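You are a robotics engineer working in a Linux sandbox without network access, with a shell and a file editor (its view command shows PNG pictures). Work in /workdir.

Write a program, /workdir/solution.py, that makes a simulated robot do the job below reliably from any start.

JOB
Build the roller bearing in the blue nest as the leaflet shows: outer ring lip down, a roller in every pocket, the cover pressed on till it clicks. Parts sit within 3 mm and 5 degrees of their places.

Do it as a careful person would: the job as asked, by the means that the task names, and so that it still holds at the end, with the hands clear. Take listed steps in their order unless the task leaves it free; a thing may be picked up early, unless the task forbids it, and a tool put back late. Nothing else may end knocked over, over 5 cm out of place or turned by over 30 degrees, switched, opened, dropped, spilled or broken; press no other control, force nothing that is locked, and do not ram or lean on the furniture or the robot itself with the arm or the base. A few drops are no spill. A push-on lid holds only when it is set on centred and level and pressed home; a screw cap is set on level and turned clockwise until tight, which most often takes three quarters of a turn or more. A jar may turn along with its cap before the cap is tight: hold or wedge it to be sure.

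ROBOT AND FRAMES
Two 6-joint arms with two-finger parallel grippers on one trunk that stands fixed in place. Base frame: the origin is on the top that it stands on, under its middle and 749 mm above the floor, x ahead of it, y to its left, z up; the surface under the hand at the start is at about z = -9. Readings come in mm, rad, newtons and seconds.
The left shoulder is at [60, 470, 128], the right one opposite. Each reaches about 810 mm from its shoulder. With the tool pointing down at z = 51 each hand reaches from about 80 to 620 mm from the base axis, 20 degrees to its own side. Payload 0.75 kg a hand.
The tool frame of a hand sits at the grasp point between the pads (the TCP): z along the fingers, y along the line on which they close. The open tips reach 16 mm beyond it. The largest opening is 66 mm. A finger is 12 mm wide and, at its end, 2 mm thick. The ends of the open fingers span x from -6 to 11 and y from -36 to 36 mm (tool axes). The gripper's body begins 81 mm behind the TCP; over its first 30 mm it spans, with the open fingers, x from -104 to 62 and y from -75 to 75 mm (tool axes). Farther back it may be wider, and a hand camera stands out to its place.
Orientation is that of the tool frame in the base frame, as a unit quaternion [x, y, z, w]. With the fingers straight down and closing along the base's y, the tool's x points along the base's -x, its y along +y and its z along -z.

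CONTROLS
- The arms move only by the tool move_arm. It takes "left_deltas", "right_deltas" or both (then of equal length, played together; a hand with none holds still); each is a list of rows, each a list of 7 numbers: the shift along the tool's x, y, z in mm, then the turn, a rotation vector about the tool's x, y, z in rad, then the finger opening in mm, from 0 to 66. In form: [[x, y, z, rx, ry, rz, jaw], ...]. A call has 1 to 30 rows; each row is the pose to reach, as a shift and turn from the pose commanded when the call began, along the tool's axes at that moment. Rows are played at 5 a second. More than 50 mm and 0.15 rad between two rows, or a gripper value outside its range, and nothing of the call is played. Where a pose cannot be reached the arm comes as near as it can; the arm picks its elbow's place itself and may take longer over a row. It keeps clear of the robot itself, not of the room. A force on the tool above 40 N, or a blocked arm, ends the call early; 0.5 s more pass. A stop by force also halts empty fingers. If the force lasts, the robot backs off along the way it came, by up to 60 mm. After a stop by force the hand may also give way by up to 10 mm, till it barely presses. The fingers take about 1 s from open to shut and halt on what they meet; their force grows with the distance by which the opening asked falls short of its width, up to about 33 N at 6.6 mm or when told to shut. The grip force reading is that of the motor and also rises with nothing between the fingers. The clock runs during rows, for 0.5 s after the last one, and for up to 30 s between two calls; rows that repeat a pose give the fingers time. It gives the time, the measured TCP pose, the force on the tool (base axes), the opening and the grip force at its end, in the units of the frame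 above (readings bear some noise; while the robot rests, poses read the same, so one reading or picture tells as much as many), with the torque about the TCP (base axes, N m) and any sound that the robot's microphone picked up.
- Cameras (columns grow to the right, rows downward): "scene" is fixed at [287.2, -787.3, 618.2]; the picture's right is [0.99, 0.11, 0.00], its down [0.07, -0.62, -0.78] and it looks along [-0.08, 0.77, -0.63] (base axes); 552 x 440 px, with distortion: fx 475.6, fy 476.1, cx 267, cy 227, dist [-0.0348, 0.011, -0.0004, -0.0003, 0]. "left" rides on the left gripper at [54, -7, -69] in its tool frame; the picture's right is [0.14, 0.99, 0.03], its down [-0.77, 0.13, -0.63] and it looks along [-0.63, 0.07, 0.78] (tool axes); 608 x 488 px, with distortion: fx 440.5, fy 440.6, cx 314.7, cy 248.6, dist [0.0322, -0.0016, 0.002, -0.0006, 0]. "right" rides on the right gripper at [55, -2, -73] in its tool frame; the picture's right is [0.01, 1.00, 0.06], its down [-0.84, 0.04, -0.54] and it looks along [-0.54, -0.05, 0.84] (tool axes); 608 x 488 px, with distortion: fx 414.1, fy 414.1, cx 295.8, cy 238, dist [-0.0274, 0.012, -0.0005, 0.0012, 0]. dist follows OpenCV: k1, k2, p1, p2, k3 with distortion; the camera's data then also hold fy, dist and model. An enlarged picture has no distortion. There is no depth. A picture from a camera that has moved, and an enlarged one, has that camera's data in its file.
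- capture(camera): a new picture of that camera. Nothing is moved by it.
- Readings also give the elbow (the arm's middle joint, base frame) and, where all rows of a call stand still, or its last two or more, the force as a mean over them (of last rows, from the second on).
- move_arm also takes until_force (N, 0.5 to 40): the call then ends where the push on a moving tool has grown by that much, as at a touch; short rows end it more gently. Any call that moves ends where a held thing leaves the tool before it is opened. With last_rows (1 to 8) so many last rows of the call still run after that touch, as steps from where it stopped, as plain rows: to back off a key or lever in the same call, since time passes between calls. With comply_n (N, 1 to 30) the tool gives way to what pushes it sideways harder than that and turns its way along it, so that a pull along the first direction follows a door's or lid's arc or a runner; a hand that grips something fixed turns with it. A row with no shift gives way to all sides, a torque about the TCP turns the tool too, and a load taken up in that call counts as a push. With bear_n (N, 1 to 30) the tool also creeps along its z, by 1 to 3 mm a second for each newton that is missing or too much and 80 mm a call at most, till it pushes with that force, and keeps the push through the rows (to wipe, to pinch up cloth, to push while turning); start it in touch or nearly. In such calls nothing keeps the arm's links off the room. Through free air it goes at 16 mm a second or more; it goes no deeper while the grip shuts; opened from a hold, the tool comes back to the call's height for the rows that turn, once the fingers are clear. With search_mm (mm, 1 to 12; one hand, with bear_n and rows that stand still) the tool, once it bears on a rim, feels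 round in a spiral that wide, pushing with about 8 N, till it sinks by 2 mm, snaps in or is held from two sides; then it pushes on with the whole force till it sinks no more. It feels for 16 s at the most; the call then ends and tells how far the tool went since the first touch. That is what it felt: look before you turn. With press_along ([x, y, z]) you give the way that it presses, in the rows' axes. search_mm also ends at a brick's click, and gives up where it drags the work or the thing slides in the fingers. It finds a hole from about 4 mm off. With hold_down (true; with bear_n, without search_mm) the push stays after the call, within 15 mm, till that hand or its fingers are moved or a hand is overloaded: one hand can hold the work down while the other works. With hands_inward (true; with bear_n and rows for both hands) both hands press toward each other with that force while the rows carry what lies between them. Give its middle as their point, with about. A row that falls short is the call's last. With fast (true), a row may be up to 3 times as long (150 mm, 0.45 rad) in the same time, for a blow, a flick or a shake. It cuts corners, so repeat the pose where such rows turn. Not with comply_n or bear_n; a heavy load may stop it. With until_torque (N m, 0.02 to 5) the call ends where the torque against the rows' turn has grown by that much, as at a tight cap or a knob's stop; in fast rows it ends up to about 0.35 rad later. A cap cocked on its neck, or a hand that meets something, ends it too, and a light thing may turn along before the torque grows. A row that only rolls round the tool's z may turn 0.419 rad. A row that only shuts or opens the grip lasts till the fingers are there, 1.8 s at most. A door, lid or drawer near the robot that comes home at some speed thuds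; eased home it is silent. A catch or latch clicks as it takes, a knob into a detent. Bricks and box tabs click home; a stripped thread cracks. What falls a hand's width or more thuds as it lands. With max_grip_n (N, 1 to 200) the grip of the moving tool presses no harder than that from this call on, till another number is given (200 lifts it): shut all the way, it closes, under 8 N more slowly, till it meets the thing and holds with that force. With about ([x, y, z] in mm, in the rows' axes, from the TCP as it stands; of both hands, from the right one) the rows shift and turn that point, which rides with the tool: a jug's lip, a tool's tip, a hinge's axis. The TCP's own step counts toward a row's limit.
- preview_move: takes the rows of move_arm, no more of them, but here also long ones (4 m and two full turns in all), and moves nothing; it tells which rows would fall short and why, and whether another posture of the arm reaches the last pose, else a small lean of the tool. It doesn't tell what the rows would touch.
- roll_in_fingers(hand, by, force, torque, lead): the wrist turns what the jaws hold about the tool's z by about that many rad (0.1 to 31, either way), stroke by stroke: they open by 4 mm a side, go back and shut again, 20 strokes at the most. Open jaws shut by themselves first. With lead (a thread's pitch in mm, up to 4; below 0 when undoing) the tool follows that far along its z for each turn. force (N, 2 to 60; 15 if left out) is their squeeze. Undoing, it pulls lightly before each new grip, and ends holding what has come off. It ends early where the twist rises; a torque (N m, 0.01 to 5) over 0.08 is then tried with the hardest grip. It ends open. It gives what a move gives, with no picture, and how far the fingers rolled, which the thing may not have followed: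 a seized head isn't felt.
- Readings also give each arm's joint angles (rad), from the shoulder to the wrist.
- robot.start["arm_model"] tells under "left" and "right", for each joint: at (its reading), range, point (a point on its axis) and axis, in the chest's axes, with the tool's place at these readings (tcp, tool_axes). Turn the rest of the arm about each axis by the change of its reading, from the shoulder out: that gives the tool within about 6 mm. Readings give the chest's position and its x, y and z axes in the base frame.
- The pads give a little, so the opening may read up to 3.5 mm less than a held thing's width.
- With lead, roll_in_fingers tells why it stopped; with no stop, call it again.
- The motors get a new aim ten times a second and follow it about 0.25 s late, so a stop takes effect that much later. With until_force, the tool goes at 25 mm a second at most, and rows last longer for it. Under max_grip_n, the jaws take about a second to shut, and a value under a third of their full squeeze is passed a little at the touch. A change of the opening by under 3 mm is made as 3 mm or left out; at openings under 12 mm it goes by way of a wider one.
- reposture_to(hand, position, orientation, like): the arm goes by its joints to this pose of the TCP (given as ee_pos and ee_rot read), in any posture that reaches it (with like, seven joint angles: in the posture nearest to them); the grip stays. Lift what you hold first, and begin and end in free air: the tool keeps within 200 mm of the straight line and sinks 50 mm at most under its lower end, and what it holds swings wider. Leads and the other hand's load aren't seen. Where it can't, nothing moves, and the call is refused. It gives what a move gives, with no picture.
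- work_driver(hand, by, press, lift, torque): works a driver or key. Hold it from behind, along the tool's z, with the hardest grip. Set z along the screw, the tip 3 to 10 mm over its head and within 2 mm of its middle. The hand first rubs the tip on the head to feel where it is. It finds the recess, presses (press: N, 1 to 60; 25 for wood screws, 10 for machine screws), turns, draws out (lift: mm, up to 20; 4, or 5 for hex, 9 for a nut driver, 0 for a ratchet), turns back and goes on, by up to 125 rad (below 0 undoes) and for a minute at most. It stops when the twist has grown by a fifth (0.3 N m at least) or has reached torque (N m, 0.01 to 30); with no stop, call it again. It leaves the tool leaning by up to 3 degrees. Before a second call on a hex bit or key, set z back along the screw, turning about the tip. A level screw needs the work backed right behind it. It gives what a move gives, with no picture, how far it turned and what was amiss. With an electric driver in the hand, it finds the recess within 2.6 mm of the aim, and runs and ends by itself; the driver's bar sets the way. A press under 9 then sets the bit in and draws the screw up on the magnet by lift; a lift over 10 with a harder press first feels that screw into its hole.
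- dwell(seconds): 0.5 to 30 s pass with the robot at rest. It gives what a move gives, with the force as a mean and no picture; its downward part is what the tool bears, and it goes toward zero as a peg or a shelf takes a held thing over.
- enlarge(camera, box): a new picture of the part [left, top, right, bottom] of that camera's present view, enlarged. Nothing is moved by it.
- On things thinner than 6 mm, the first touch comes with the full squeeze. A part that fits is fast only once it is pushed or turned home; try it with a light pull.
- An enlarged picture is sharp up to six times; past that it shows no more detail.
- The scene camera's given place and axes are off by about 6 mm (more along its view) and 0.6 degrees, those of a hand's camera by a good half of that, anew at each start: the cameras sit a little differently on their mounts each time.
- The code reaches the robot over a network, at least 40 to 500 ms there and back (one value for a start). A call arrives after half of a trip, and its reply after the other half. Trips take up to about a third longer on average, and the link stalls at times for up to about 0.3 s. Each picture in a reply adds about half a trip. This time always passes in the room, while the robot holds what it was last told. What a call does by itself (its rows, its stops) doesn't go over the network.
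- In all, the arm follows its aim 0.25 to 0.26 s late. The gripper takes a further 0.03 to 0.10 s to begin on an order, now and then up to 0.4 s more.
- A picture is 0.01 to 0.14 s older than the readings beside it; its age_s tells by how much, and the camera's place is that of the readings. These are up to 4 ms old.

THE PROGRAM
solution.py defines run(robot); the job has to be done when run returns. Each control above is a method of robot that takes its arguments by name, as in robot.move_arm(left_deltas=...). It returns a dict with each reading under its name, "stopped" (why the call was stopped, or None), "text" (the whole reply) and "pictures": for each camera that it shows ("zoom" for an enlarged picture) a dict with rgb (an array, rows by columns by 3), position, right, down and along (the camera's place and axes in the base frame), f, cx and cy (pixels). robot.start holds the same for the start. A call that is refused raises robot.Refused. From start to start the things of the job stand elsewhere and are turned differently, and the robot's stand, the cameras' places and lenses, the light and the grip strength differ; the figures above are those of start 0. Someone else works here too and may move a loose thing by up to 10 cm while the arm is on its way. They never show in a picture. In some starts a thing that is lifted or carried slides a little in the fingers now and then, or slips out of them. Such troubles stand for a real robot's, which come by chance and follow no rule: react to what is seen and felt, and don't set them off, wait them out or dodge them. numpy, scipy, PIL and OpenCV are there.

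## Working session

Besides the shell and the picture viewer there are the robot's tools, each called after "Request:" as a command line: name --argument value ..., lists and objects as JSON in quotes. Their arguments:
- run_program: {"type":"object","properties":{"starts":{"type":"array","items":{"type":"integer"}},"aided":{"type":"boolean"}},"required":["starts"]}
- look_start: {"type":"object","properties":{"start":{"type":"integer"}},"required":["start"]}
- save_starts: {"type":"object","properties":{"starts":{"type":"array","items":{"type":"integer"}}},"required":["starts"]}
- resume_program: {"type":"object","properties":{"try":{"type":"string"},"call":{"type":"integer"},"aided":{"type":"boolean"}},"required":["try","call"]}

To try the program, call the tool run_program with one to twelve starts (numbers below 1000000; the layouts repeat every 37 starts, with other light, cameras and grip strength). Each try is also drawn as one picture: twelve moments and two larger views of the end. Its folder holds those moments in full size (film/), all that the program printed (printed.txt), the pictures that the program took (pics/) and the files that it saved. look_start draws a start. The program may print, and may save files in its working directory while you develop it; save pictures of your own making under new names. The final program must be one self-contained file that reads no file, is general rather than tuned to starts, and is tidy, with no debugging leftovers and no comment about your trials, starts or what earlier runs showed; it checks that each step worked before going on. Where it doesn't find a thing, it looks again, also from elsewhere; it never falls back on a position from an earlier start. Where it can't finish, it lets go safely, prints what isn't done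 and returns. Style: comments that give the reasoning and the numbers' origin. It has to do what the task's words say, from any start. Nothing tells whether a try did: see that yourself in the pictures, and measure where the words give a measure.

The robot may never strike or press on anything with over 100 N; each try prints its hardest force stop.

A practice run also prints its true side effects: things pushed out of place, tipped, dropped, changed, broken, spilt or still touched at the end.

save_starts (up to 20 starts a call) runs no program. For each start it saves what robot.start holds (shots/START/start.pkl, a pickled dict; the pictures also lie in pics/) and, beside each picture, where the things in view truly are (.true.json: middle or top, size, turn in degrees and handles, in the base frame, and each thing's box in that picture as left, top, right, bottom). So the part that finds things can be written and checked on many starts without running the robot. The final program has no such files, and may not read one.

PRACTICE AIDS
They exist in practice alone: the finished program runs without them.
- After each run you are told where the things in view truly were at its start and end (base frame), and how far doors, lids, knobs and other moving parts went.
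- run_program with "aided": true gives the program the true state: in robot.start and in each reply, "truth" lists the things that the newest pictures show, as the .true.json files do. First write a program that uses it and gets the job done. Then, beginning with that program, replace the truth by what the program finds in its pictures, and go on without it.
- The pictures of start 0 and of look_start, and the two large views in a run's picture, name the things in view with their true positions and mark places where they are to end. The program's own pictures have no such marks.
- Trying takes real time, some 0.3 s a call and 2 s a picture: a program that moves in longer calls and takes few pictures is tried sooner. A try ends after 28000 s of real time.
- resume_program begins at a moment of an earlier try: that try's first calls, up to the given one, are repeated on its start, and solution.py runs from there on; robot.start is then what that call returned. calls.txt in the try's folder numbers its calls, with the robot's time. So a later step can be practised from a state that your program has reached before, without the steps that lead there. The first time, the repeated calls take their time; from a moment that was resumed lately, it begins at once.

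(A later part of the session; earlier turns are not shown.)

```bash
cd /workdir && cat src/c_view.py src/e_shapes.py
```

```text
# ---------------------------------------------------------------- pictures

def camera_pose(picture):
    u, _, v = np.linalg.svd(np.array([picture["right"], picture["down"], picture["along"]]).T)
    return pose_of(picture["position"], u @ v)


class View:
    """An undistorted picture of a hand's camera with the joint angles at which it was taken."""

    def __init__(self, arm, picture):
        self.arm, self.width = arm, arm.width
        self.focal = np.array([picture["f"], picture.get("fy", picture["f"])])
        self.centre = np.array([picture["cx"], picture["cy"]])
        self.lens = np.r_[np.c_[np.diag(self.focal), self.centre], [UP]]
        self.rgb = np.ascontiguousarray(picture["rgb"], np.uint8)
        if "dist" in picture:
            self.rgb = cv2.undistort(self.rgb, self.lens, np.array(picture["dist"], float))
        self.q = arm.backward(camera_pose(picture) @ inverse(arm.mount))
        self.place()

    def place(self):
        self.tool, self.pose = self.arm.tool_at(self.q), self.arm.camera_at(self.q)
        self.eye, self.axes = self.pose[:3, 3], self.pose[:3, :3]

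    def project(self, points):
        local = (points - self.eye) @ self.axes
        return local[..., :2] / np.maximum(local[..., 2:], 1e-3) * self.focal + self.centre

    def cast(self, pixels, z=0.0):
        """Where the pixels' rays meet the level z."""
        flat = (np.asarray(pixels, float) - self.centre) / self.focal
        rays = flat @ self.axes[:, :2].T + self.axes[:, 2]
        return self.eye + rays * (z - self.eye[2]) / rays[..., 2:]

    def slope(self, points):
        """How the points' pixels change as the points move: (n, 2, 3)."""
        local = (points - self.eye) @ self.axes
        flat = local[:, :2] / local[:, 2:]
        return ((self.axes.T[:2] - flat[:, :, None] * self.axes[:, 2])
                * self.focal[:, None] / local[:, 2, None, None])

    def from_above(self, image, grid, z=0.0):
        """The image as it would lie on the level z, over the grid's cells."""
        to_rays = np.c_[np.eye(3, 2) * grid.cell, np.r_[grid.corner, z] - self.eye]
        return cv2.warpPerspective(image, self.lens @ self.axes.T @ to_rays, grid.shape[::-1],
                                   flags=cv2.WARP_INVERSE_MAP | cv2.INTER_LINEAR)

    def faces(self, grid, slant):
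        """Cells in front of the camera and no farther off than slant times its height."""
        return ((apart(grid.points, self.eye) < slant * self.eye[2])
                & ((grid.points - self.eye[:2]) @ self.axes[:2, 2] > self.eye[2] * self.axes[2, 2]))

    @cached_property
    def clear(self):
        """1 where neither a finger nor the picture's border is in the way."""
        clear = np.zeros(self.rgb.shape[:2], np.uint8)
        clear[8:-8, 8:-8] = 1
        for side in (-1, 1):
            corners = self.project(carry(self.tool, finger(side, self.width, (0, 70))))
            cv2.fillConvexPoly(clear, cv2.convexHull(np.round(corners).astype(np.int32)), 0)
        return cv2.erode(clear, np.ones((7, 7)), iterations=int(round(self.focal[0] / 420)))

    def shows(self, points):
        return ndimage.map_coordinates(self.clear, self.project(points).T[::-1], order=0) > 0

    @cached_property
    def edges(self):
        """The picture's edge points, to a fraction of a pixel, and their directions."""
        log = np.log(blur(self.rgb.astype(np.float32), .8) + 25)
        slope = (cv2.Scharr(log, -1, 1, 0) + 1j * cv2.Scharr(log, -1, 0, 1)) / 32
        # Squaring lets the colours add up whichever of them rises or falls.
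        slope = np.sqrt(np.mean(slope ** 2, 2))
        steep = abs(slope)
        rows, columns = np.nonzero((steep > max(.012, 3 * np.median(steep))) & (self.clear > 0))
        at = steep[rows, columns]
        across = slope[rows, columns] / at
        before, after = (ndimage.map_coordinates(steep, [rows + s * across.imag, columns + s * across.real], order=1)
                         for s in (-1, 1))
        crest = (at > before) & (at >= after)
        spots = columns + 1j * rows + across * vertex(before, at, after)
        return np.c_[spots.real, spots.imag][crest], np.c_[-across.imag, across.real][crest]

    @cached_property
    def edge_tree(self):
        return cKDTree(edge_key(*self.edges))

    def match(self, shape, pose):
        """The shape's points that this view should show, the pixel directions across their
        edges, and how many pixels that way the nearest like edge lies."""
        points, axes = carry(pose, shape.points), pose[:3, :3].T
        shown = (np.sum((self.eye - points) * (shape.faces @ axes), 1) > 0) & self.shows(points)
        points = points[shown]
        pixels = self.project(points)
        along = self.project(points + .1 * shape.runs[shown] @ axes) - pixels
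        along /= np.linalg.norm(along, axis=1, keepdims=True) + 1e-9
        across = along[:, ::-1] * [1, -1]
        spots, runs = (e[self.edge_tree.query(edge_key(pixels, along))[1]] for e in self.edges)
        like = (abs(np.sum(runs * along, 1)) > .95) & (abs(np.sum((spots - pixels) * along, 1)) < 2.5)
        return points, across, np.where(like, np.sum((spots - pixels) * across, 1), 1e3)


def doubled(directions):
    """Directions with their angle doubled, so that opposite ones become the same."""
    x, y = directions[:, 0], directions[:, 1]
    return np.c_[x * x - y * y, 2 * x * y] / (np.hypot(x, y)[:, None] + 1e-9)


def edge_key(pixels, directions):
    return np.c_[pixels, 5 * doubled(directions)]


class Grid:
    """Square cells on the bench; columns run along x, rows along y."""

    def __init__(self, low, high, cell):
        self.corner, self.cell = np.array(low[:2], float), cell
        self.points = np.stack(np.meshgrid(np.arange(low[0], high[0], cell),
                                           np.arange(low[1], high[1], cell)), -1)
        self.shape = self.points.shape[:2]

    def place(self, columns_rows):
        return self.corner + np.asarray(columns_rows) * self.cell

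    def margin(self, place):
        """How far inside the grid the place is."""
        return min(*(place[:2] - self.corner), *(self.points[-1, -1] - place[:2]))

    def cells(self, points):
        """Rows and columns of the points."""
        return np.moveaxis((np.asarray(points)[..., 1::-1] - self.corner[::-1]) / self.cell, -1, 0)

    def gather(self, points, values):
        """Each column of the values summed up by the cell in which its point lies."""
        rows, columns = np.round(self.cells(points))
        inside = (rows >= 0) & (rows < self.shape[0]) & (columns >= 0) & (columns < self.shape[1])
        index = (rows * self.shape[1] + columns)[inside].astype(int)
        return [np.bincount(index, v, np.prod(self.shape)).reshape(self.shape).astype(np.float32)
                for v in values[inside].T]


def grid_round(place, reach, cell=1.0):
    return Grid(place[:2] - reach, place[:2] + reach, cell)


# ---------------------------------------------------------------- the parts' shapes

def rim(radius, z, lean=0, centre=(0, 0, 0)):
    """A round edge as rows of point, direction and the way its face looks: that leans outward
    from straight up by so many degrees."""
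    out = unit(np.linspace(0, 2 * np.pi, int(20 + 2 * radius), endpoint=False))
    lean = np.radians(lean)
    return np.c_[out * radius + z * UP + centre, np.cross(UP, out), out * np.sin(lean) + UP * np.cos(lean)]


def pocket_rims(radius, z):
    """What the cage's posts keep of a round edge about each pocket."""
    rows = np.concatenate([rim(radius, z, 0, centre) for centre in POCKETS])
    return rows[abs(apart(rows, (0, 0)) - 34.5) < 4.8]


def laid(rows, z):
    """Edges turned so that their axis runs along x at the height z."""
    return rows @ np.kron(np.eye(3), rot_y(np.pi / 2).T) + np.r_[z * UP, np.zeros(6)]


class Shape:
    """A part's sizes, its weight (N, by its volume) and its edges about the middle of its foot.
    It looks the same after a turn by period degrees, or after any turn if that is 0."""

    def __init__(self, name, bore, radius, height, weight, rims, period=0):
        self.name, self.weight, self.period = name, weight, period
        self.sizes, self.rows = np.array([bore, radius, height]), np.concatenate(rims)
        self.resize(1.0)

    def resize(self, scale):
        self.scale = scale
        self.bore, self.radius, self.height = self.sizes * scale
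        self.points, self.runs, self.faces = self.rows[:, :3] * scale, self.rows[:, 3:6], self.rows[:, 6:]
        return self


# Sizes in mm, measured in calibrated close pictures and given for an outer ring of 100 mm.
POCKETS = 34.5 * unit(np.radians(np.arange(0, 360, 36)))
NEST = Shape("nest", 50.5, 60, 6, 0, [rim(52.3, 6), rim(58.8, 6), rim(50.5, 4, -45), rim(60, 5, 45),
                                      rim(50.5, 0, -90), rim(60, 0, 90)])
OUTER = Shape("outer ring", 42.5, 50, 31, 5.2,
              [rim(43.7, 31), rim(48.8, 31), rim(42.5, 29.8, -45), rim(50, 29.8, 45)])
LIP = Shape("lip", 40.4, 42.5, 2.3, 0, [rim(41.5, 2.3, -90), rim(40.4, 1.3, -90)])
INNER = Shape("inner ring", 19, 26.5, 31, 2.6,
              [rim(20.2, 31), rim(24.8, 31), rim(19, 29.8, -45), rim(26.5, 29, 45)])
COVER = Shape("cover", 29, 42, 4.4, 1.1, [rim(29.3, 4.3), rim(41.3, 4.4), rim(42, 3.5, 45)])
CAGE = Shape("cage", 29, 40, 26.3, 1.9, [pocket_rims(9.25, 26.3), pocket_rims(8.05, 25.1)], 36)
ROLLER = Shape("roller", 0, 7.7, 23, .3, [rim(6.7, 23), rim(7.7, 22, 45)])
# In the fingers a roller also shows the rim of its foot.
LIFTED = Shape("roller", 0, 7.7, 23, .3, [ROLLER.rows, rim(7.7, 1, 90), rim(7.7, 1, 90)])
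LYING = Shape("lying roller", 0, 11.5, 15.4, .3, [laid(rim(r, s * z, 90 - s * lean), 7.7) for s in (-1, 1)
                                                  for r, z, lean in ((6.7, 11.5, 45), (7.7, 10.5, 90))], 180)
SHAPES = NEST, OUTER, LIP, INNER, COVER, CAGE, ROLLER, LIFTED, LYING
# Where each part's foot sits in the bearing, in the order of the leaflet. The cage's floor is 3.3 thick.
SEATS = {OUTER: [0 * UP], CAGE: [0 * UP], ROLLER: list(POCKETS + 3.3 * UP), COVER: [26.3 * UP], INNER: [0 * UP]}


def outline_map(views, grid, z):
    """The views' edges laid on the level z. Those that truly lie there fall on each other."""
    coarse = Grid(grid.corner, grid.place(grid.shape[::-1]), 4 * grid.cell)
    spots, runs, seen = [], [], 0
    for view in views:
        pixels, along = view.edges
        here = view.cast(pixels, z)
        steep = apart(here, view.eye) < 1.3 * view.eye[2]
        spots.append(here[steep])
        runs.append(doubled((view.cast(pixels + along, z) - here)[steep]))
        seen = seen + view.from_above(view.clear, coarse, z) * view.faces(coarse, 1.3).astype(np.float32)
    seen = cv2.resize(seen, grid.shape[::-1])
    return [blur(m, .8) / (seen + .5) for m in grid.gather(np.concatenate(spots), np.concatenate(runs))]


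def likely_poses(shape, views, grid, feet, count):
    """The count poses on the grid, with the foot at one of the heights, that best suit the edges."""
    reach = int(shape.radius + shape.height)
    stamp = Grid((-reach, -reach), (reach + 1, reach + 1), 1)
    best, poses, which = np.full(grid.shape, -np.inf), [], np.zeros(grid.shape, int)
    for foot in feet:
        maps = outline_map(views, grid, foot + shape.points[:, 2].mean())
        for yaw in range(0, shape.period or 1, shape.period // 12 or 1):
            rest = pose_of(rot=rot_z(np.radians(yaw)))
            wanted = stamp.gather(carry(rest, shape.points), doubled(shape.runs @ rest[:3, :3].T))
            score = sum(cv2.filter2D(m, -1, w, borderType=cv2.BORDER_CONSTANT) for m, w in zip(maps, wanted))
            which[score > best], best = len(poses), np.maximum(best, score)
            poses.append(shifted(rest, foot * UP))
    rows, columns = np.nonzero((best == ndimage.maximum_filter(best, 9)) & (best > 1e-3))
    order = np.argsort(-best[rows, columns])[:count]
    return [shifted(poses[which[r, c]], np.r_[grid.points[r, c], 0]) for r, c in zip(rows[order], columns[order])]


def fit(shape, guess, views, spread, axes=np.eye(3)):
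    """The pose near the guess at which the shape lies on the pictures' edges, and the share of
    its points that then do. spread: how far the guess may be off along the axes (mm) and about
    them (rad)."""
    top = carry(guess, shape.height * UP)
    if len(views) > 1:
        views = [v for v in views if apart(top, v.eye) < 1.3 * v.eye[2]
                 and len(v.match(shape, guess)[0]) > .25 * len(shape.points)]
        views = sorted(views, key=lambda v: np.linalg.norm(v.eye - top) / v.focal[0])[:8]
    prior = np.kron(np.eye(2), axes) / spread
    prior = prior @ prior.T
    pose, hits = guess, [[0]]
    for tolerance in (2, 1.5, 1, .7, .5, .4, .3, .3, .3):
        normal, pull, hits = prior.copy(), prior @ step_between(pose, guess), [np.zeros(10)]
        for view in views:
            points, across, miss = view.match(shape, pose)
            pixels_per_mm = view.focal[0] / np.linalg.norm(view.eye - top)
            slope = np.einsum("ni,nij->nj", across, view.slope(points))
            rows = np.c_[slope, np.cross(points - pose[:3, 3], slope)]
            weight = np.exp(-np.minimum(.5 * (miss / max(tolerance * pixels_per_mm, .7)) ** 2, 50))
            normal += rows.T @ (rows * weight[:, None])
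            pull += rows.T @ (weight * miss)
            hits.append(abs(miss) < max(.45 * pixels_per_mm, 1))
        pose = nudged(pose, np.linalg.solve(normal, pull))
    return pose, np.concatenate(hits).mean()


def best_fit(shape, guesses, *how):
    return max((fit(shape, guess, *how) for guess in guesses), key=lambda found: found[1])


def jittered(pose):
    """The pose and others round it, for a fit that could else stick at the wrong edges."""
    return [pose] + [nudged(pose, np.r_[x, y, 0, 0, 0, yaw])
                     for x in (-1.5, 1.5) for y in (-1.5, 1.5) for yaw in (-.15, 0, .15)]


def tint_map(views, grid, z):
    """Colour against the bench's on the level z, as most of the views have it; 0 where unseen."""
    # Whole hundredths keep the stack of views small.
    layers, count = np.full((len(views), *grid.shape, 3), 127, np.int8), 0
    for view, layer in zip(views, layers):
        seen = (view.from_above(view.clear, grid, z) > 0) & view.faces(grid, 1.3)
        tint = view.from_above(tints(view.rgb, .7), grid, z)[seen] - view.arm.bench_tint
        layer[seen], count = np.clip(np.round(100 * tint), -127, 127), count + seen
    layers.sort(0)
    return np.take_along_axis(layers, count[None, ..., None] // 2, 0)[0] * np.float32(count[..., None] > 0) / 100


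def likely_patches(image, grid, size, border, yaws, count=1, split=0):
    """Poses of rectangles of that size (or pairs of them, split mm to either side) in which the
    image most exceeds its value on a border round them, and by how much."""
    reach = np.ceil((np.hypot(*size) / 2 + split + 1.5 * border) / grid.cell) * grid.cell
    stamp = Grid((-reach, -reach), (reach + .1, reach + .1), grid.cell)
    scores = []
    for yaw in yaws:
        outside = np.max(abs(abs(stamp.points @ rot_z(yaw)[:2, :2]) - [0, split]) - np.array(size) / 2, -1)
        core, whole = (np.clip(.5 + (margin - outside) / grid.cell, 0, 1) for margin in (0, border))
        scores.append(cv2.filter2D(image, -1, core / core.sum() - (whole - core) / (whole - core).sum()))
    best, which = np.max(scores, 0), np.argmax(scores, 0)
    peaks = sorted(zip(*np.nonzero(best == ndimage.maximum_filter(best, 9))), key=lambda p: -best[p])
    return [(pose_of((*grid.points[p], 0), rot_z(yaws[which[p]])), best[p]) for p in peaks[:count]]
```

```bash
cd /workdir && cat src/f_bench.py
```

```text
# ---------------------------------------------------------------- what stands on the bench

class Part:
    def __init__(self, shape, pose, support=1.0, seat=None):
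        self.shape, self.pose, self.support, self.seat = shape, pose, support, seat

    @property
    def place(self):
        return self.pose[:3, 3]

    def points(self):
        return carry(self.pose, self.shape.points[::2])


# How far a first guess at a part that stands on something may be off: mm in x, y, z, rad about them.
STANDING, SLIDING = (3, 3, 2, .001, .001, .1), (3, 3, .02, .001, .001, .1)


def sheet(xs, ys, z, gap=5):
    """Points all over a level rectangle."""
    spans = [np.linspace(low, high, int((high - low) / gap) + 2) for low, high in (xs, ys)]
    return np.stack(np.meshgrid(*spans, z), -1).reshape(-1, 3)


def column(centre, radius, low, high):
    return np.concatenate([rim(radius, z, 0, (*centre[:2], 0))[::5, :3] for z in np.arange(high, low, -20)])


def outside_box(points, low, high):
    """Distance from a box; below zero inside it."""
    beyond = np.maximum(low - points, points - high)
    return np.linalg.norm(np.maximum(beyond, 0), axis=-1) + np.minimum(beyond.max(-1), 0)


def hand_clearance(tool, jaws, obstacles):
    """How far the fingers, between two openings, and the hand's body stay from the obstacles."""
    local = carry(inverse(tool), obstacles) - TIP
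    local[:, 1] = abs(local[:, 1])
    back = np.clip(-local[:, 2:], 0, 70)
    fingers = outside_box(local, [-5, jaws[0] / 2, -90] + back * [-.27, .06, 0],
                          [5, jaws[1] / 2 + 1.5, 0] + back * [.27, .43, 0])
    # The fingers' rail, the camera, and the box on the other side, from the fingertips.
    boxes = np.array([[[-33, -78, -220], [28, 78, -85]], [[20, -22, -110], [66, 22, -78]],
                      [[-120, -30, -160], [0, 30, -102]]])
    lowest = carry(tool, TIP)[2] + np.min(boxes * tool[2, :3], 1).sum(1).min()
    return fingers.min(), min(lowest, *(outside_box(local, *box).min() for box in boxes))


class Bench:
    """Where the nest, the parts and everything in their way stand."""

    def __init__(self, arms, views):
        # The loose parts, those in the bearing, and where one was wrongly thought to be.
        self.parts, self.fitted, self.ghosts = [], [], []
        self.rest = np.zeros((0, 3))
        self.whole = Grid((-160, -620), (660, 580), 1.0)
        self.nest = self.find_nest(views)
        scale, grid = NEST.scale, Grid((-160, -620), (700, 620), 2.0)
        tint = tint_map(views, grid, 13)
        degrees = np.radians(np.arange(-90, 90))
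        # The red holder is 230 by 96 mm and 15 high, the nest's plate 136 mm square.
        self.holder = likely_patches(np.float32(tint[..., 0] < -.7), grid, (230 * scale, 96 * scale), 10,
                                     degrees[::2])[0][0]
        near = grid_round(self.nest[:3, 3], 110, 2.0)
        self.nest[:3, :3] = likely_patches(np.clip(-tint_map(views, near, 11)[..., 1], .1, .3), near,
                                           (136 * scale,) * 2, 8, degrees[45:135])[0][0][:3, :3]
        # The leaflet, 424 mm wide, faces the robot from beyond the nest. Its lowest strip is
        # sought, as the rest rises, by 1.4 mm for each mm, and is smeared in the map.
        paper = np.clip(-tint[..., 0], .04, .14) * (tint[..., 0] > -.7) + np.clip(tint[..., 2], 0, .4) / 4
        self.leaflet = likely_patches(paper * (grid.points[..., 0] > 340), grid, (60, 424 * scale), 30,
                                      degrees[65:116])[0][0] @ pose_of((-40, 0, 0))
        self.tabs = carry(self.nest, [(x * scale, y * scale, -3) for x in (-48, 48) for y in (-78, 78)])
        page = sheet((0, 200), (-220 * scale, 220 * scale), 0, 8)
        self.fixed = np.concatenate([
            carry(self.holder, sheet((-115, 115), (-48, 48), 15) * scale),
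            carry(self.nest, np.r_[sheet((-68, 68), (-68, 68), 0, 4) * scale, NEST.points[::2]]),
            carry(self.leaflet, page + (1.4 * page[:, :1] + 5) * UP),
            *(sheet((-8, 8), (-8, 8), 0) + tab for tab in self.tabs),
            # The robot's own pole, and the feet of its arms on their plates.
            *(sheet((-220, 110), (-105, 105), 7, 8) + a.shoulder * [1, 1, 0] for a in arms),
            column((0, 0), 55, 0, 55), column((0, 0), 38, 55, 400),
            *(column(a.shoulder, r, low, high) for a in arms for r, low, high in ((85, 0, 85), (55, 85, 200)))])
        # Spots to set a part down on: in front of the robot, where the bench's colour shows.
        bare = cv2.blur(np.float32((abs(tint[..., 0] + .05) < .25) & (abs(tint[..., 1]) < .16)), (25, 25)) > .9
        spots = np.pad(grid.points[::10, ::10][bare[::10, ::10]], ((0, 0), (0, 1)))
        self.spots = spots[outside_box(spots[:, :2], np.array([120, -480]), np.array([480, 480])) <= 0]
        self.take_stock(views, self.whole)

    def find_nest(self, views):
        """The nest's pose. Its black seat also gives the scale, which all parts share."""
        found = []
        for scale in (.96, 1, 1.04):
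            NEST.resize(scale)
            found += [fit(NEST, p, views, STANDING) for p in likely_poses(NEST, views, self.whole, [12], 2)]
        pose, support = max(found, key=lambda f: f[1])
        scales, supports = np.arange(.92, 1.085, .01), []
        for scale in scales:
            NEST.resize(scale)
            supports.append(fit(NEST, pose, views, STANDING)[1])
        if max(supports) < .5:
            raise Trouble("the nest was not found")
        for shape in SHAPES:
            shape.resize(np.average(scales, weights=np.maximum(np.array(supports) - .8 * max(supports), 0)))
        return fit(NEST, pose, views, STANDING)[0]

    def loose(self, shape):
        """The loose parts of that kind, the best seen first."""
        kinds = (ROLLER, LYING) if shape in (ROLLER, LYING) else (shape,)
        return sorted((p for p in self.parts if p.shape in kinds), key=lambda p: -p.support)

    def free_seats(self, shape):
        return [s for s in SEATS[ROLLER if shape is LYING else shape] if all(p.seat is not s for p in self.fitted)]

    def seat_pose(self, seat):
        return self.nest @ pose_of(seat * NEST.scale)

    def strays(self):
        """Loose rollers in the way of the bearing."""
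        return [p for p in self.loose(ROLLER) if self.free_seats(ROLLER)
                and apart(p.place, self.nest[:3, 3]) < OUTER.radius + p.shape.radius + 3]

    def count_rollers(self, view):
        """Sees which pockets are filled: a roller's end has the ring's steel colour and its own
        rim, where an empty pocket shows brass or the nest's blue."""
        warmth = np.diff(tints(view.rgb)[..., :2])[..., 0]

        def colours(*rims):
            points = carry(self.nest, np.concatenate(rims)[:, :3] * NEST.scale)
            return ndimage.map_coordinates(warmth, view.project(points).T[::-1], order=1)

        steel = np.median(colours(rim(46.2, 31)))
        self.fitted = [p for p in self.fitted if p.shape is not ROLLER]
        scores = []  #DBG
        for seat in SEATS[ROLLER]:
            pose, support = fit(ROLLER, self.seat_pose(seat), [view], (.3, .3, .5, .001, .001, .001))
            unlike = np.mean(abs(colours(rim(3, 23, 0, seat), rim(5.5, 23, 0, seat)) - steel))
            scores.append(int(100 * (support - unlike)))  #DBG
            if support - unlike > .35:
                self.fitted.append(Part(ROLLER, pose, seat=seat))
        note('  pockets', sum(s > 35 for s in scores), scores)  #DBG

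    def assembly(self):
        """The edges of the nest with what shows of the bearing so far."""
        hidden = () if self.free_seats(COVER) else (CAGE, ROLLER)
        rims = [p.shape.rows + np.r_[p.seat, np.zeros(6)] for p in self.fitted if p.shape not in hidden]
        return Shape("bearing", *OUTER.sizes, 0, rims or [NEST.rows]).resize(NEST.scale)

    def vacant(self, shape, place):
        """False where something else is known to be, whose edges a part could be mistaken in."""
        (x, y, _), radius = carry(inverse(self.leaflet), place), shape.radius
        others = self.parts + [p for p in self.fitted if p.place[2] + p.shape.height > place[2] + shape.height - 3]
        raised = any(all(abs(carry(inverse(pose), place)[:2]) < half)
                     for pose, half in ((self.holder, (108, 42)), (self.nest, (62, 62))))
        return (not (x > -radius and abs(y) < 225 + x / 2) and apart(place, (0, 0)) > 50 + radius
                and self.whole.margin(place) > 0 and place[2] > (3 if raised else -4)
                and all(not p.shape.bore + 3 - radius < apart(place, p.place) < p.shape.radius + radius - 5
                        and not (p.shape is ROLLER and apart(place, p.place) < 12) for p in others))

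    def take_stock(self, views, grid):
        """Finds the loose parts on the grid anew. Doubtful ones are kept, as each is looked at
        closely before it is taken."""
        nest = self.nest[:3, 3]
        self.parts = [p for p in self.parts if grid.margin(p.place) < p.shape.radius + 10]
        # Heights of the bench, the nest's tabs, a hole of the holder, the nest or rest, the holder.
        for kinds, least in (({OUTER: [0, 12]}, .4), ({COVER: [0, 12]}, .45), ({CAGE: [0, 12]}, .35),
                             ({INNER: [0, 12]}, .45), ({ROLLER: [0, 4, 8, 12, 16], LYING: [0, 13]}, .35)):
            lacking = len(self.free_seats([*kinds][0])) - sum(p.support > .5 for p in self.loose([*kinds][0]))
            searches = [(shape, grid, feet) for shape, feet in kinds.items()]
            if self.fitted and grid.margin(nest) > 0:
                # What slipped over the bearing may lie on top of it.
                searches += [(shape, grid_round(nest, 60), nest[2] + np.arange(6, 32, 5)) for shape in kinds]
            found = [Part(shape, *self.measure(shape, pose, views)) for shape, area, feet in searches if lacking > 0
                     for pose in self.guesses(shape, views, area, feet, lacking) if self.vacant(shape, pose[:3, 3])]
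            for part in found:
                # The bench's edges, and what stands beyond them, easily pass for a roller.
                part.support -= .15 * (sum(apart(part.place, ghost) < 8 for ghost in self.ghosts)
                                       + (part.support < .55 and (abs(part.place[1]) > 520 or part.place[0] < -60)))
            for part in sorted(found, key=lambda p: -p.support):
                if part.support > least and lacking > 0 and self.vacant(part.shape, part.place):
                    lacking -= 1 if part.support > .55 else .4
                    self.parts.append(part)
                    note('found', part.shape.name, part.place, part.support, *['tilt', np.degrees(lean_of(part.pose))] * int(lean_of(part.pose) > .03))  #DBG
                    if part.shape is COVER and not len(self.rest):
                        self.find_rest(views, part.place)

    def measure(self, shape, guess, views):
        """The pose and support of a loose part near the guess."""
        pose, support = fit(shape, guess, views, STANDING)
        if shape is LYING and support > .25:
            # Its height shows poorly, so it is put on the bench or the nest where it is near them.
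            level = self.nest[2, 3] * (pose[2, 3] > 6 and apart(pose[:3, 3], self.nest[:3, 3]) < 90)
            if abs(pose[2, 3] - level) < 4:
                return best_fit(shape, jittered(at_height(pose, level)), views, SLIDING)
        return pose, support

    def guesses(self, shape, views, grid, feet, count):
        if shape is not LYING:
            return likely_poses(shape, views, grid, feet, 4 + 3 * count)
        # A lying roller has few edges, but mirrors the ceiling in a band of 21 by 10 mm that is
        # less green than the bench.
        poses, others = [], cKDTree(np.r_[self.rest, self.fixed])
        for foot in feet:
            pale = -tint_map(views, grid, foot + 13)[..., 0]
            pale = np.clip(pale, -.05, .25) * (ndimage.maximum_filter(pale, 3) < .6)
            poses += [at_height(pose, foot) for pose, contrast
                      in likely_patches(pale, grid, (21, 10), 4, np.radians(np.arange(0, 180, 6)), 60)
                      if contrast > .05 and others.query(pose[:3, 3] + (foot + 8) * UP)[0] > 5]
        return poses

    def find_rest(self, views, place):
        """The two wooden rails under the cover: 104 mm long, 8 wide, 44 over both."""
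        grid = grid_round(place, 90)
        wood = np.float32(tint_map(views, grid, 12)[..., 0] < -.17)
        wood[abs(apart(grid.points, place) - 35.5 * COVER.scale) < 8] = .3
        rest = likely_patches(wood, grid, (104, 8), 5, np.radians(np.arange(0, 180, 3)), split=18)[0][0]
        # The cover hides where they end, so they are taken to stand out on either side of it.
        ends = carry(inverse(rest), place)[0] + np.array([-66, 66])
        self.rest = carry(rest, np.concatenate([sheet(ends, (y - 4, y + 4), 12, 3) for y in (-18, 18)]))

    def obstacles(self, place, reach, *spared):
        """Points on all that stands within reach of the place."""
        parts = [p for p in self.parts + self.fitted if p not in spared]
        # The wall behind the bench is 62 cm off or more, and well behind the farthest part.
        far = max([620] + [p.place[0] + 100 for p in self.parts if p.support > .55])
        wall = sheet((0, 400), (-600, 600), far, 25)[:, ::-1]
        points = np.concatenate([self.fixed, self.rest, wall] + [p.points() for p in parts])
        return np.r_[points[apart(points, place) < reach], [-1e3 * UP]]
```

```bash
cd /workdir && cat src/g_plan.py
```

```text
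# ---------------------------------------------------------------- planning

# Height at which fingers and loads travel: over the finished bearing's 45 mm.
TRAVEL = 60.0
# How far below its top the fingertips take each part (mm).
DEPTHS = {OUTER: 18, CAGE: 8, ROLLER: 8, COVER: 6, INNER: 9, LYING: 11}
# The fingers open by this much more than the part's width, to take it and to let it go.
GAP_TAKING, GAP_LEAVING = 13, 8

# A grip is the tool's pose in the part's frame; a move takes the part from one pose to another.
Grip = namedtuple("Grip", "tool width cost")
Move = namedtuple("Move", "cost arm grip start goal")


def grip_at(tips, yaw, lean, width, cost=0):
    return Grip(pose_of(tips, tool_rot(*np.radians([yaw, lean]))) @ pose_of(-TIP), width, cost)


def grips_of(shape):
    """Grips astride the part or astride its wall. Leaning extends the reach and avoids things."""
    z, wall = shape.height - DEPTHS[shape], shape.radius - shape.bore
    ways = [(0, 0, 2 * shape.radius, 0)] * int(2 * shape.radius < OPEN)
    if shape.bore:
        ways += [(side * (shape.bore + wall / 2), 0, wall, 2 * len(ways)) for side in (-1, 1)]
    if shape is LYING:
        ways = [(0, 0, shape.height, 0), (0, 90, 2 * shape.radius, 1)]
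    return [grip_at((0, y, z), yaw, lean, width, cost + (lean / 13) ** 2)
            for lean in (0, 12, -12, 24, -24, 34) for y, yaw, width, cost in ways]


def tips_at(tool, z):
    return shifted(tool, UP * (z - carry(tool, TIP)[2]))


def drawn_back(tool):
    """The tool drawn back along the fingers to where its camera sees what it is about to take."""
    z = carry(tool, TIP)[2]
    return shifted(tool, tool[:3, 2] * (max(TRAVEL + 5, z + 35) - z) / tool[2, 2])


def awkwardness(arm, tool, jaws, obstacles):
    """How ill the pose suits: for reach, on the way to it too, and for room round the hand."""
    strain = arm.strain(tool)
    if np.isinf(strain):
        return strain
    strain = max(strain, arm.strain(tips_at(tool, TRAVEL + 20)), arm.strain(drawn_back(tool)))
    fingers, body = hand_clearance(tool, jaws, obstacles)
    return strain + (max(7 - fingers, 0) / 2) ** 2 + (max(25 - body, 0) / 5) ** 2


def best_turn(arm, grip, gap, poses, obstacles):
    """The least awkward of the part's poses, with its cost."""
    jaws = (grip.width, min(grip.width + gap, OPEN))
    return min(((awkwardness(arm, pose @ grip.tool, jaws, obstacles), pose) for pose in poses),
               key=lambda option: option[0])


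def alike(shape, pose):
    """Poses in which the part looks the same."""
    return [pose @ pose_of(rot=rot_z(np.radians(yaw))) for yaw in range(0, 360, shape.period or 9)]


def turned(pose):
    return [nudged(pose, np.r_[0, 0, 0, UP * yaw]) for yaw in np.radians(range(0, 360, 18))]


def plan(bench, arms, part, grips, goals):
    """The cheapest move of the part to one of the goals: each is a cost and poses at one place."""
    best = Move(np.inf, *[None] * 4)
    here = bench.obstacles(part.place, 240, part)
    places = [poses[0][:3, 3] for _, poses in goals]
    theres = [bench.obstacles(p, 240, part, *bench.fitted * int(apart(p, bench.nest[:3, 3]) < 50)) for p in places]
    for grip in grips:
        for arm in (a for a in arms if grip.cost < best.cost):
            taking, start = best_turn(arm, grip, GAP_TAKING, alike(part.shape, part.pose), here)
            for (extra, poses), place, there in zip(goals, places, theres):
                # The nearer the goal is to the shoulder, the more exactly the arm moves.
                cost = grip.cost + taking + extra + apart(place, arm.shoulder) / 200
                if cost < best.cost:
                    setting, goal = best_turn(arm, grip, GAP_LEAVING, poses, there)
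                    if cost + 1.5 * setting < best.cost:
                        best = Move(cost + 1.5 * setting, arm, grip, start, goal)
    return best


def parking_spots(bench, arms, part):
    """Free spots of the bench with their costs: best is where the nest's nearer arm reaches well."""
    arm = min(arms, key=lambda a: apart(a.shoulder, bench.nest[:3, 3]))
    room = cKDTree(bench.obstacles(part.place, np.inf, part)[:, :2]).query(bench.spots[:, :2])[0] - part.shape.radius
    costs = ((np.maximum(45 - room, 0) / 15) ** 2 + apart(bench.spots, part.place) / 200
             + (np.maximum(apart(bench.spots, arm.shoulder) - 480, 0) / 30) ** 2)
    spots = []
    for i in np.argsort(costs):
        if room[i] > 15 and all(apart(bench.spots[i], spot) > 50 for _, spot in spots):
            spots.append((costs[i], bench.spots[i]))
    return spots[:16]


def righting_grip():
    return grip_at((0, 0, 5), 0, 42, LYING.height)


def plan_aside(bench, arms, part):
    """A move of the part to a free spot of the bench; a lying roller is laid so that it can be
    stood up from there."""
    goals = [(cost, turned(pose_of(spot))) for cost, spot in parking_spots(bench, arms, part)]
    if part.shape is LYING:
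        nexts = [(cost, *best_turn(arm, righting_grip(), GAP_TAKING, poses, bench.obstacles(poses[0][:3, 3], 240, part)))
                 for cost, poses in goals for arm in arms]
        goals = [(cost + then, alike(LYING, pose)) for cost, then, pose in nexts]
    return plan(bench, arms, part, grips_of(part.shape), goals)


def plan_upright(bench, arms, part):
    """A move that stands a lying roller up: it is taken with the hand leaning one way and set
    down with it leaning the other. The bench leaves room for 78 degrees, and the roller, which
    topples only from 30 degrees on, rights itself for the rest."""
    tilt = rot_y(np.radians(78))
    lowest = np.min(LYING.points @ tilt[2])
    goals = [(cost, turned(pose_of(spot - lowest * UP, tilt))) for cost, spot in parking_spots(bench, arms, part)]
    return plan(bench, arms, part, [righting_grip()], goals)
```

```bash
cd /workdir && cat src/h_job.py
```

```text
# ---------------------------------------------------------------- the job

# Poses as Arm.over takes them. The survey covers each arm's side of the bench from above the
# leaflet's reach; the turned looks at its end tell the wrist's errors from the camera's.
HOME = (230, 10, 250)
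SURVEY = ([(200, b, 240, 0, -30) for b in (-15, 25, 65, 105, 140)]
          + [(270, b, 240, 0, -10) for b in (115, 88, 62, 36, 10, -15)]
          + [(350, -5, 240), (360, 15, 240), (390, 35, 240), (380, 55, 240, 0, -5), (380, 75, 240, 0, -5),
             (460, 65, 240), (460, 48, 240, 0, 5), (440, 60, 180, 70, -10), (380, 50, 160, 140),
             (380, 60, 150, 0, 15), (420, 65, 180, -70, -10), (400, 55, 160, -140)])
# Poses to choose from for later looks, once it is known what stands in the way.
LOOKOUTS = [(radius, bearing, 210, 0, lean) for bearing in range(-20, 145, 10)
            for radius in (200, 260, 320, 380, 440, 490) for lean in (-30, -12, 5)
            if radius * np.sin(np.radians(bearing)) > -70]


class Job:
    def __init__(self, robot):
        self.arms = [Arm(robot, hand) for hand in ("left", "right")]
        self.arm, self.bench, self.jammed = self.arms[0], None, False
        self.unused = np.ones(2 * len(LOOKOUTS))

    # ------------------------------------------------------------ getting about

    def use(self, arm):
        """One arm works at a time; the other waits at its own side."""
        if arm is not self.arm:
            self.go_home()
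            self.arm = arm
        return arm

    def go_home(self):
        self.travel(self.arm.over(*HOME))

    def travel(self, goal):
        """Swings to the goal, by way of a higher pose nearer the shoulder if something is in the
        way. The joints' friction can read as a force and stop it; then it goes on more slowly."""
        arm = self.arm

        def room(way):
            return min(12, *(min(hand_clearance(p, (0, arm.jaw), self.bench.obstacles(p[:3, 3], 250)))
                             - 50 * np.isinf(arm.strain(p)) for p in way[:-1])) if self.bench else 12

        for speed in (150, 80, 40):
            ways = [arm.swing(arm.pose, goal)]
            if room(ways[0]) < 12:
                vias = [arm.over(radius, 60, z) for z in (170, 240) for radius in (330, 250)]
                ways = sorted(ways + [arm.swing(arm.pose, v) + arm.swing(v, goal) for v in vias], key=room, reverse=True)
                note('  way', [room(w) for w in ways])  #DBG
            if arm.move(*ways[0], speed=speed / (1 + arm.load / 4)):
                return
        raise Trouble("the arm's way is blocked")

    def rise(self):
        """Straight up, till the fingertips or what they hold are at the height for travel."""
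        arm = self.arm
        up = shifted(arm.pose, UP * max(TRAVEL - carry(arm.pose, arm.point)[2], 0))
        arm.move(up, speed=60)
        arm.settle(up, 6, 5, 3)

    # ------------------------------------------------------------ looking

    def get_bearings(self):
        views = []
        for self.arm in self.arms:
            self.go_home()
        for self.arm in self.arms:
            for pose in SURVEY:
                self.arm.move(self.arm.over(*pose))
                views.append(self.arm.look())
            self.arm.bench_tint = bench_tint(views[-len(SURVEY):])
            self.arm.sample = views[-1]
            self.go_home()
        for view in views:
            view.bare = bench_mask(view)
        calibrate(self.arms, views, (24, 12, 4))
        self.bench = Bench(self.arms, views)

    def look_round(self, grid, count):
        """Takes stock of the grid from the lookouts that together show it best, preferring
        those that have not been used yet."""
        spots = np.pad(grid.points[::20, ::20].reshape(-1, 2), ((0, 0), (0, 1))) + 20 * UP
        lookouts, sights, eyes = [(arm, arm.over(*pose)) for arm in self.arms for pose in LOOKOUTS], [], []
        obstacles = self.bench.obstacles(spots[0], np.inf)
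        obstacles = obstacles[obstacles[:, 2] > 100]
        for arm, pose in lookouts:
            to_sample = arm.sample.tool @ inverse(pose)
            eyes.append(carry(inverse(to_sample), arm.sample.eye))
            safe = arm.strain(pose) < 3 and min(hand_clearance(pose, (0, OPEN), obstacles)) > 30
            slant = apart(spots, eyes[-1]) / eyes[-1][2]
            sights.append(safe * arm.sample.shows(carry(to_sample, spots)) * np.clip(1.3 - slant, 0, .8))
        need, worth, chosen = np.ones(len(spots)), self.unused.copy(), []
        for _ in range(count):
            chosen.append(np.argmax(worth * (sights @ need)))
            need *= 1 - .7 * sights[chosen[-1]]
            worth *= np.minimum(apart(eyes, eyes[chosen[-1]]) / 90, 1)
        self.unused[chosen] *= .7
        views = []
        for i in sorted(chosen, key=lambda i: (lookouts[i][0] is not self.arm, i)):
            self.use(lookouts[i][0]).jaw = OPEN
            self.travel(lookouts[i][1])
            views.append(self.arm.look(spots))
        self.bench.take_stock(views, grid)

    def find(self, shape):
        """A loose part of that kind. If none is known, the nest and then the whole bench are searched."""
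        for grid, count in ((grid_round(self.bench.nest[:3, 3], 60), 5), (self.bench.whole, 30)):
            if not self.bench.loose(shape):
                self.look_round(grid, count)
        if not self.bench.loose(shape):
            raise Trouble(f"no loose {shape.name} was found")
        return self.bench.loose(shape)[0]

    def confirm(self, part):
        """Measures the part from just above it, and makes sure that it is still there."""
        view = self.arm.look(part.points())
        pose, support = best_fit(part.shape, jittered(part.pose), [view], SLIDING)
        note('  see', pose[:3, 3] - part.place, support)  #DBG
        if support < {LYING: .48, ROLLER: .55}.get(part.shape, .65):
            self.bench.ghosts.append(part.place)
            self.bench.parts.remove(part)
            raise Trouble(f"the {part.shape.name} is not where it was seen")
        if part.shape is OUTER: note('  lip', fit(LIP, pose, [view], (.3, .3, .3, .001, .001, .001))[1])  #DBG
        part.pose = pose if part.shape.period else pose_of(pose[:3, 3], part.pose[:3, :3])

    def check_hold(self, view):
        """Measures the held part in the fingers, where it may have slid and turned between the pads."""
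        arm, axes = self.arm, view.tool[:3, :3]
        shape = LIFTED if arm.part.shape is ROLLER else arm.part.shape
        pose, support = fit(shape, view.tool @ arm.hold, [view], (.4, .4, .2, .005, .005, .005), axes)
        slides = [pose_of(TIP + [x, 0, z], rot_y(turn)) @ pose_of(-TIP)
                  for x in (-3, 0, 3) for z in (-3, 0, 3, 6) for turn in (-.12, 0, .12)]
        slid, better = best_fit(shape, [view.tool @ s @ arm.hold for s in slides], [view], (2, .5, 2, .02, .08, .02), axes)
        note('  hold', arm.width, *(x for p, s in ((pose, support), (slid, better)) for x in (step_between(arm.hold, inverse(view.tool) @ p) * [1, 1, 1, 57, 57, 57], s)))  #DBG
        view.info = (arm.part.shape.name, arm.hold)  #DBG
        if max(support, better) < .4:
            raise Trouble(f"the {shape.name} is askew in the fingers")
        arm.hold = inverse(view.tool) @ (slid if better > support + .12 else pose)

    def look_at_bearing(self):
        """A close picture of the bearing, in which its place is measured anew."""
        bench = self.bench
        self.rise()
        # This puts the bearing in the middle of the picture, between the open fingers.
        grips = [Grip(pose_of(OUTER.height * UP, tool_rot(0, lean)) @ pose_of((30, 0, -52)), OPEN, 0) for lean in (0, .3)]
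        obstacles = bench.obstacles(bench.nest[:3, 3], 240)
        options = [(awkwardness(arm, tool, (OPEN, OPEN), obstacles) + 10 * (arm is not self.arm)
                    + 3 * np.linalg.norm(step_between(arm.pose, tool)[3:]), arm, tool)
                   for arm in self.arms for grip in grips for tool in (p @ grip.tool for p in alike(OUTER, bench.nest))]
        _, arm, tool = min(options, key=lambda option: option[0])
        self.use(arm).jaw = OPEN
        self.travel(tool)
        view = arm.look(carry(bench.nest, OUTER.points))
        # The cage may have been turned a little.
        turned = [bench.nest @ pose_of(rot=rot_z(yaw)) for yaw in np.radians([0, -3, 3, -6, 6, -9, 9, -12, 12])]
        before = bench.nest  #DBG
        bench.nest = best_fit(bench.assembly(), turned, [view], (1, 1, .02, .001, .001, .03))[0]
        note('  bearing', step_between(before, bench.nest)[[0, 1, 5]] * [1, 1, 57])  #DBG
        bench.nest = pose_of(bench.nest[:3, 3], rot_z(heading(bench.nest[:3, 0])))
        return view

    def inspect(self, part):
        """Measures a part in the bearing. True if it sits in its seat."""
        bench, shape = self.bench, part.shape
        view = self.look_at_bearing()
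        seat = bench.seat_pose(part.seat)
        guesses = [seat @ pose_of(z * UP, rot_z(np.radians(yaw)))
                   for z in range(0, 31, 3) for yaw in range(0, shape.period or 1, 3)]
        spread = (.3, .3, 2, .001, .001, .001) if shape is ROLLER else (2, 2, 2, .03, .03, .1 if shape.period else .001)
        part.pose, support = best_fit(shape, guesses, [view], spread)
        off = part.place - seat[:3, 3]
        note('  inspect', off, np.degrees(lean_of(part.pose)), support)  #DBG
        if shape is ROLLER:
            bench.count_rollers(view)
            if any(p.seat is part.seat for p in bench.fitted):
                return True
        if support < .5 or (shape is ROLLER and off[2] < 1.5):
            raise Trouble(f"the {shape.name} is not in its seat")
        # Half of what the job allows.
        if shape is ROLLER or np.hypot(*off[:2]) > 1.5 or off[2] > 1.5 + (shape is COVER) or lean_of(part.pose) > .03:
            return False
        if shape is CAGE:
            bench.nest[:3, :3] = rot_z(heading(part.pose[:3, 0]))
        bench.fitted = [p for p in bench.fitted if p is not part] + [part]
        return True

    # ------------------------------------------------------------ taking and leaving

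    def take(self, part, move):
        if np.isinf(move.cost):
            self.bench.ghosts.append(part.place)
            self.bench.parts.remove(part)
            raise Trouble(f"the {part.shape.name} is out of reach")
        arm, grip, part.pose = self.use(move.arm), move.grip, move.start
        note('TAKE', part.shape.name, part.place, '->', move.goal[:3, 3], arm.hand, move.cost, 'lean', -np.degrees(np.arcsin(grip.tool[2, 0])), 'roll', [np.degrees(arm.joints_for(p @ grip.tool)[5]).round() for p in (part.pose, move.goal)])  #DBG
        arm.jaw = OPEN
        self.travel(drawn_back(part.pose @ grip.tool))
        self.confirm(part)
        tool = part.pose @ grip.tool
        arm.jaw = min(grip.width + GAP_TAKING, OPEN)
        above = shifted(tool, UP * (DEPTHS[part.shape] + 8))
        arm.move(at_height(tool, arm.pose[2, 3]), above, speed=60)
        arm.settle(above, 1.5, 3)
        arm.move(tool, speed=30, free=False)
        arm.settle(tool, 1, 1.3)
        note('  at grip', -arm.miss(tool) * [1, 1, 1, 57, 57, 57])  #DBG
        if np.linalg.norm(arm.miss(tool)[:3]) > 3.5:
            raise Trouble(f"the fingers do not get round the {part.shape.name}")
        # The closing fingers draw the part to their middle.
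        arm.hold = inverse(arm.pose) @ part.pose
        arm.hold[1, 3] = inverse(grip.tool)[1, 3]
        arm.set_jaw(0)
        note('  shut', arm.width - grip.width)  #DBG
        # The pads give, so the opening reads up to 3.5 mm less than the part's width.
        if not -4.5 < arm.width - grip.width < 2:
            raise Trouble(f"the fingers did not close on the {part.shape.name}")
        arm.part = part
        self.bench.parts.remove(part)
        self.rise()

    def let_go(self):
        """Opens the fingers once the arm has stopped bearing the part's weight."""
        arm = self.arm
        heavy, arm.part = arm.part and arm.part.shape is OUTER, None
        if heavy:
            arm.bear(arm.pose, 0)
        arm.set_jaw(arm.width + GAP_LEAVING + 1)

    def put_down(self, pose):
        """Sets the held part down so, as a loose one."""
        arm, part = self.arm, self.arm.part
        tool = pose @ inverse(arm.hold)
        self.travel(shifted(tool, TRAVEL * UP))
        arm.move(shifted(tool, 6 * UP), speed=50)
        arm.settle(shifted(tool, 6 * UP), 2, 2)
        arm.move(shifted(tool, -UP), speed=15, free=False)
        note('  put down', -arm.miss(tool) * [1, 1, 1, 57, 57, 57])  #DBG
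        self.let_go()
        part.pose = pose
        self.bench.parts.append(part)
        self.rise()

    def set_aside(self, part, move):
        self.take(part, move)
        self.put_down(move.goal)
        self.look_round(grid_round(part.place, part.shape.radius + 50), 3)

    # ------------------------------------------------------------ fitting

    def lower(self, tool):
        """Takes the tool down to the pose, in steps too short to press hard. The parts' chamfers
        are too rough to guide them under a plain push, so where one catches it is circled under
        a light load."""
        arm, circles = self.arm, [(5, 2.5), (6, 4), (8, 5)]
        while True:
            left = max(arm.pose[2, 3] - 5 - tool[2, 3], 0)
            arm.move(shifted(tool, left * UP), speed=15, free=False)
            note('    lower', left, rot_z(-arm.side * arm.q[0]) @ -arm.miss(tool)[:3], arm.force)  #DBG
            if arm.miss(tool)[2] + left > -2.7:
                if not left:
                    return True
            elif circles:
                arm.bear(at_height(tool, arm.pose[2, 3]), *circles.pop(0))
                note('    circle', -arm.miss(tool)[:3])  #DBG
            else:
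                return False

    def set_in(self, goal):
        """Brings the held part to its seat (a pose in the nest's frame), or as near above it as
        the fingers can get, which stay over the outer ring."""
        arm, bench, shape = self.arm, self.bench, self.arm.part.shape
        # The height in the nest at which the part's foot first meets a close fit.
        mouth = {OUTER: NEST.height, ROLLER: CAGE.height, INNER: CAGE.height}.get(shape, OUTER.height)
        for _ in range(4):
            self.travel(at_height(bench.nest @ goal, TRAVEL) @ inverse(arm.hold))
            view = arm.look()
            self.check_hold(view)
            # The nest is measured in the same picture, so that the arm's errors cancel.
            nest, support = fit(bench.assembly(), bench.nest, [view], (1, 1, .02, .001, .001, .003))
            note('  nest', step_between(bench.nest, nest)[[0, 1, 5]] * [1, 1, 57], support)  #DBG
            tool = nest @ goal @ inverse(arm.hold)
            near = shifted(tool, UP * (mouth + 3 - goal[2, 3]))
            tool = shifted(tool, -1.5 * UP) if shape is OUTER else tips_at(tool, nest[2, 3] + OUTER.height + 2)
            near = at_height(near, max(near[2, 3], tool[2, 3] + 1))
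            for pose, across in ((shifted(near, 7 * UP), 1.2), (near, .7)):
                arm.move(pose, speed=30)
                arm.settle(pose, across)
                note('    over', rot_z(-arm.side * arm.q[0]) @ -arm.miss(pose)[:3])  #DBG
            if self.lower(tool):
                if shape in (CAGE, COVER):
                    # These drop the last bit unguided.
                    arm.settle(tool, .6, 3)
                    note('    drop', -arm.miss(tool)[:3])  #DBG
                arm.part.pose = arm.pose @ arm.hold
                return self.let_go()
            self.rise()
        raise Trouble(f"the {shape.name} does not go in")

    def press(self, part, pushes):
        """Presses a part home with the fingertips, evenly on both sides of its bore."""
        shape, bench = part.shape, self.bench
        jaw = min(shape.bore + shape.radius - 1.5, OPEN) if shape.bore else 4
        obstacles = bench.obstacles(part.place, 240, *bench.fitted)
        grip = grip_at(shape.height * UP, 0, 0, jaw)
        level = pose_of(part.place, bench.nest[:3, :3])
        (_, pose), arm = min(((best_turn(a, grip, 0, alike(shape, level), obstacles), a) for a in self.arms),
                             key=lambda option: option[0][0])
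        self.use(arm).jaw = jaw
        above = shifted(pose @ grip.tool, 6 * UP)
        home = pose_of(bench.seat_pose(part.seat)[:3, 3], pose[:3, :3]) @ grip.tool
        self.travel(shifted(above, 15 * UP))
        arm.move(above, speed=30)
        arm.settle(above, 1)
        arm.move(shifted(above, -7 * UP), speed=15, free=False)
        for push, circle in pushes:
            done = arm.bear(at_height(home, arm.pose[2, 3]), push, circle)
            note('    press', push, circle, rot_z(-arm.side * arm.q[0]) @ -arm.miss(home)[:3], arm.miss(home)[3:] * 57, rot_z(-arm.side * arm.q[0]) @ arm.force)  #DBG
            if not done or (arm.clicked if shape is COVER else arm.miss(home)[2] > -.7):
                break
        arm.bear(arm.pose, 0)
        self.rise()

    def fit_in(self, shape):
        """One step toward having another part of this kind in the bearing."""
        bench, seats = self.bench, self.bench.free_seats(shape)
        if not seats:
            return
        part = (bench.strays() or [self.find(shape)])[0]
        if part.shape is LYING and shape is ROLLER:
            upright = plan_upright(bench, self.arms, part)
            note('upright costs', upright.cost)  #DBG
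            if upright.cost < 20:
                return self.set_aside(part, upright)
        if part.shape is not shape:
            return self.set_aside(part, plan_aside(bench, self.arms, part))
        if self.jammed or min(apart(part.place, bench.seat_pose(seat)[:3, 3]) for seat in seats) > 2:
            move = plan(bench, self.arms, part, grips_of(shape), [(0, turned(bench.seat_pose(seat))) for seat in seats])
            self.jammed = False
            self.take(part, move)
            self.set_in(inverse(bench.nest) @ move.goal)
        else:
            bench.parts.remove(part)
        part.seat = min(seats, key=lambda seat: apart(part.place, bench.seat_pose(seat)[:3, 3]))
        for presses_left in (3, 2, 1, 0):
            if self.inspect(part):
                return
            if presses_left:
                self.press(part, ((6, 3), (8, 4), (10, 5), (14, 3), (20, 3), (24, 0)))
        self.jammed = True
        raise Trouble(f"the {shape.name} does not sit right")

    @property
    def clicked(self):
        return any(arm.clicked for arm in self.arms)

    def click_cover(self):
        """Presses harder and harder, up to the 25 N and more that a push fit may take."""
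        cover = next(p for p in self.bench.fitted if p.shape is COVER)
        if not self.clicked:
            self.press(cover, ((6, 2), (12, 0), (17, 0), (21, 0), (24, 0), (27, 0), (30, 0), (34, 0), (38, 0)))
        if not (self.inspect(cover) and self.clicked):
            raise Trouble("the cover has not clicked home")

    # ------------------------------------------------------------ the whole

    def free_hand(self):
        """Puts a held part back, or beside the nest if it came from there, and lifts the hand."""
        arm, bench, part = self.arm, self.bench, self.arm.part
        if part:
            self.rise()
            poses = [part.pose]
            if apart(part.place, bench.nest[:3, 3]) < 70:
                poses = [p for _, spot in parking_spots(bench, self.arms, part) for p in alike(part.shape, pose_of(spot))]
            grip = Grip(inverse(arm.hold), arm.width, 0)
            self.put_down(best_turn(arm, grip, GAP_LEAVING, poses, bench.obstacles(part.place, 450))[1])
        elif arm.jaw == 0:
            self.let_go()
        self.rise()

    def recover(self):
        """After a step that went wrong: frees the hand and sees how things stand round it."""
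        self.free_hand()
        bench, place = self.bench, carry(self.arm.pose, TIP)
        if apart(place, bench.nest[:3, 3]) < 100 and bench.free_seats(COVER) and not bench.free_seats(CAGE):
            if bench.free_seats(ROLLER):
                bench.count_rollers(self.look_at_bearing())
        self.look_round(grid_round(place, 165), 6)

    def persist(self, step, *arguments, attempts=12):
        for attempt in range(attempts):
            try:
                if attempt:
                    self.recover()
                return step(*arguments)
            except Trouble as trouble:
                note('TROUBLE', trouble)  #DBG
                last = trouble
        raise last

    def build(self):
        self.get_bearings()
        self.persist(self.look_round, grid_round(self.bench.nest[:3, 3], 85), 3)
        for shape, seats in SEATS.items():
            if shape is COVER:
                for arm in self.arms:
                    arm.clicked = False
            # A roller may have to be moved aside and stood up first.
            for _ in range(12 + 3 * len(seats)):
                self.persist(self.fit_in, shape)
            if self.bench.free_seats(shape):
                raise Trouble(f"no {shape.name} could be brought to its seat")
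            if shape is COVER:
                self.persist(self.click_cover, attempts=5)
        self.persist(self.go_home)

    def give_up(self, trouble):
        for step in (self.free_hand, self.go_home):
            try:
                step()
            except (Trouble, self.arm.robot.Refused) as other:
                print("While withdrawing:", other)
        lacking = {s.name: len(self.bench.free_seats(s) if self.bench else SEATS[s]) for s in SEATS}
        undone = [f"{count} x {name}" for name, count in lacking.items() if count]
        print(f"Stopped because {trouble}. Not done: {', '.join(undone + ['the click'] * (not self.clicked))}.")


def run(robot):
    job = Job(robot)
    try:
        job.build()
        print("The bearing is built.")
    except (Trouble, robot.Refused) as trouble:
        job.give_up(trouble)
```

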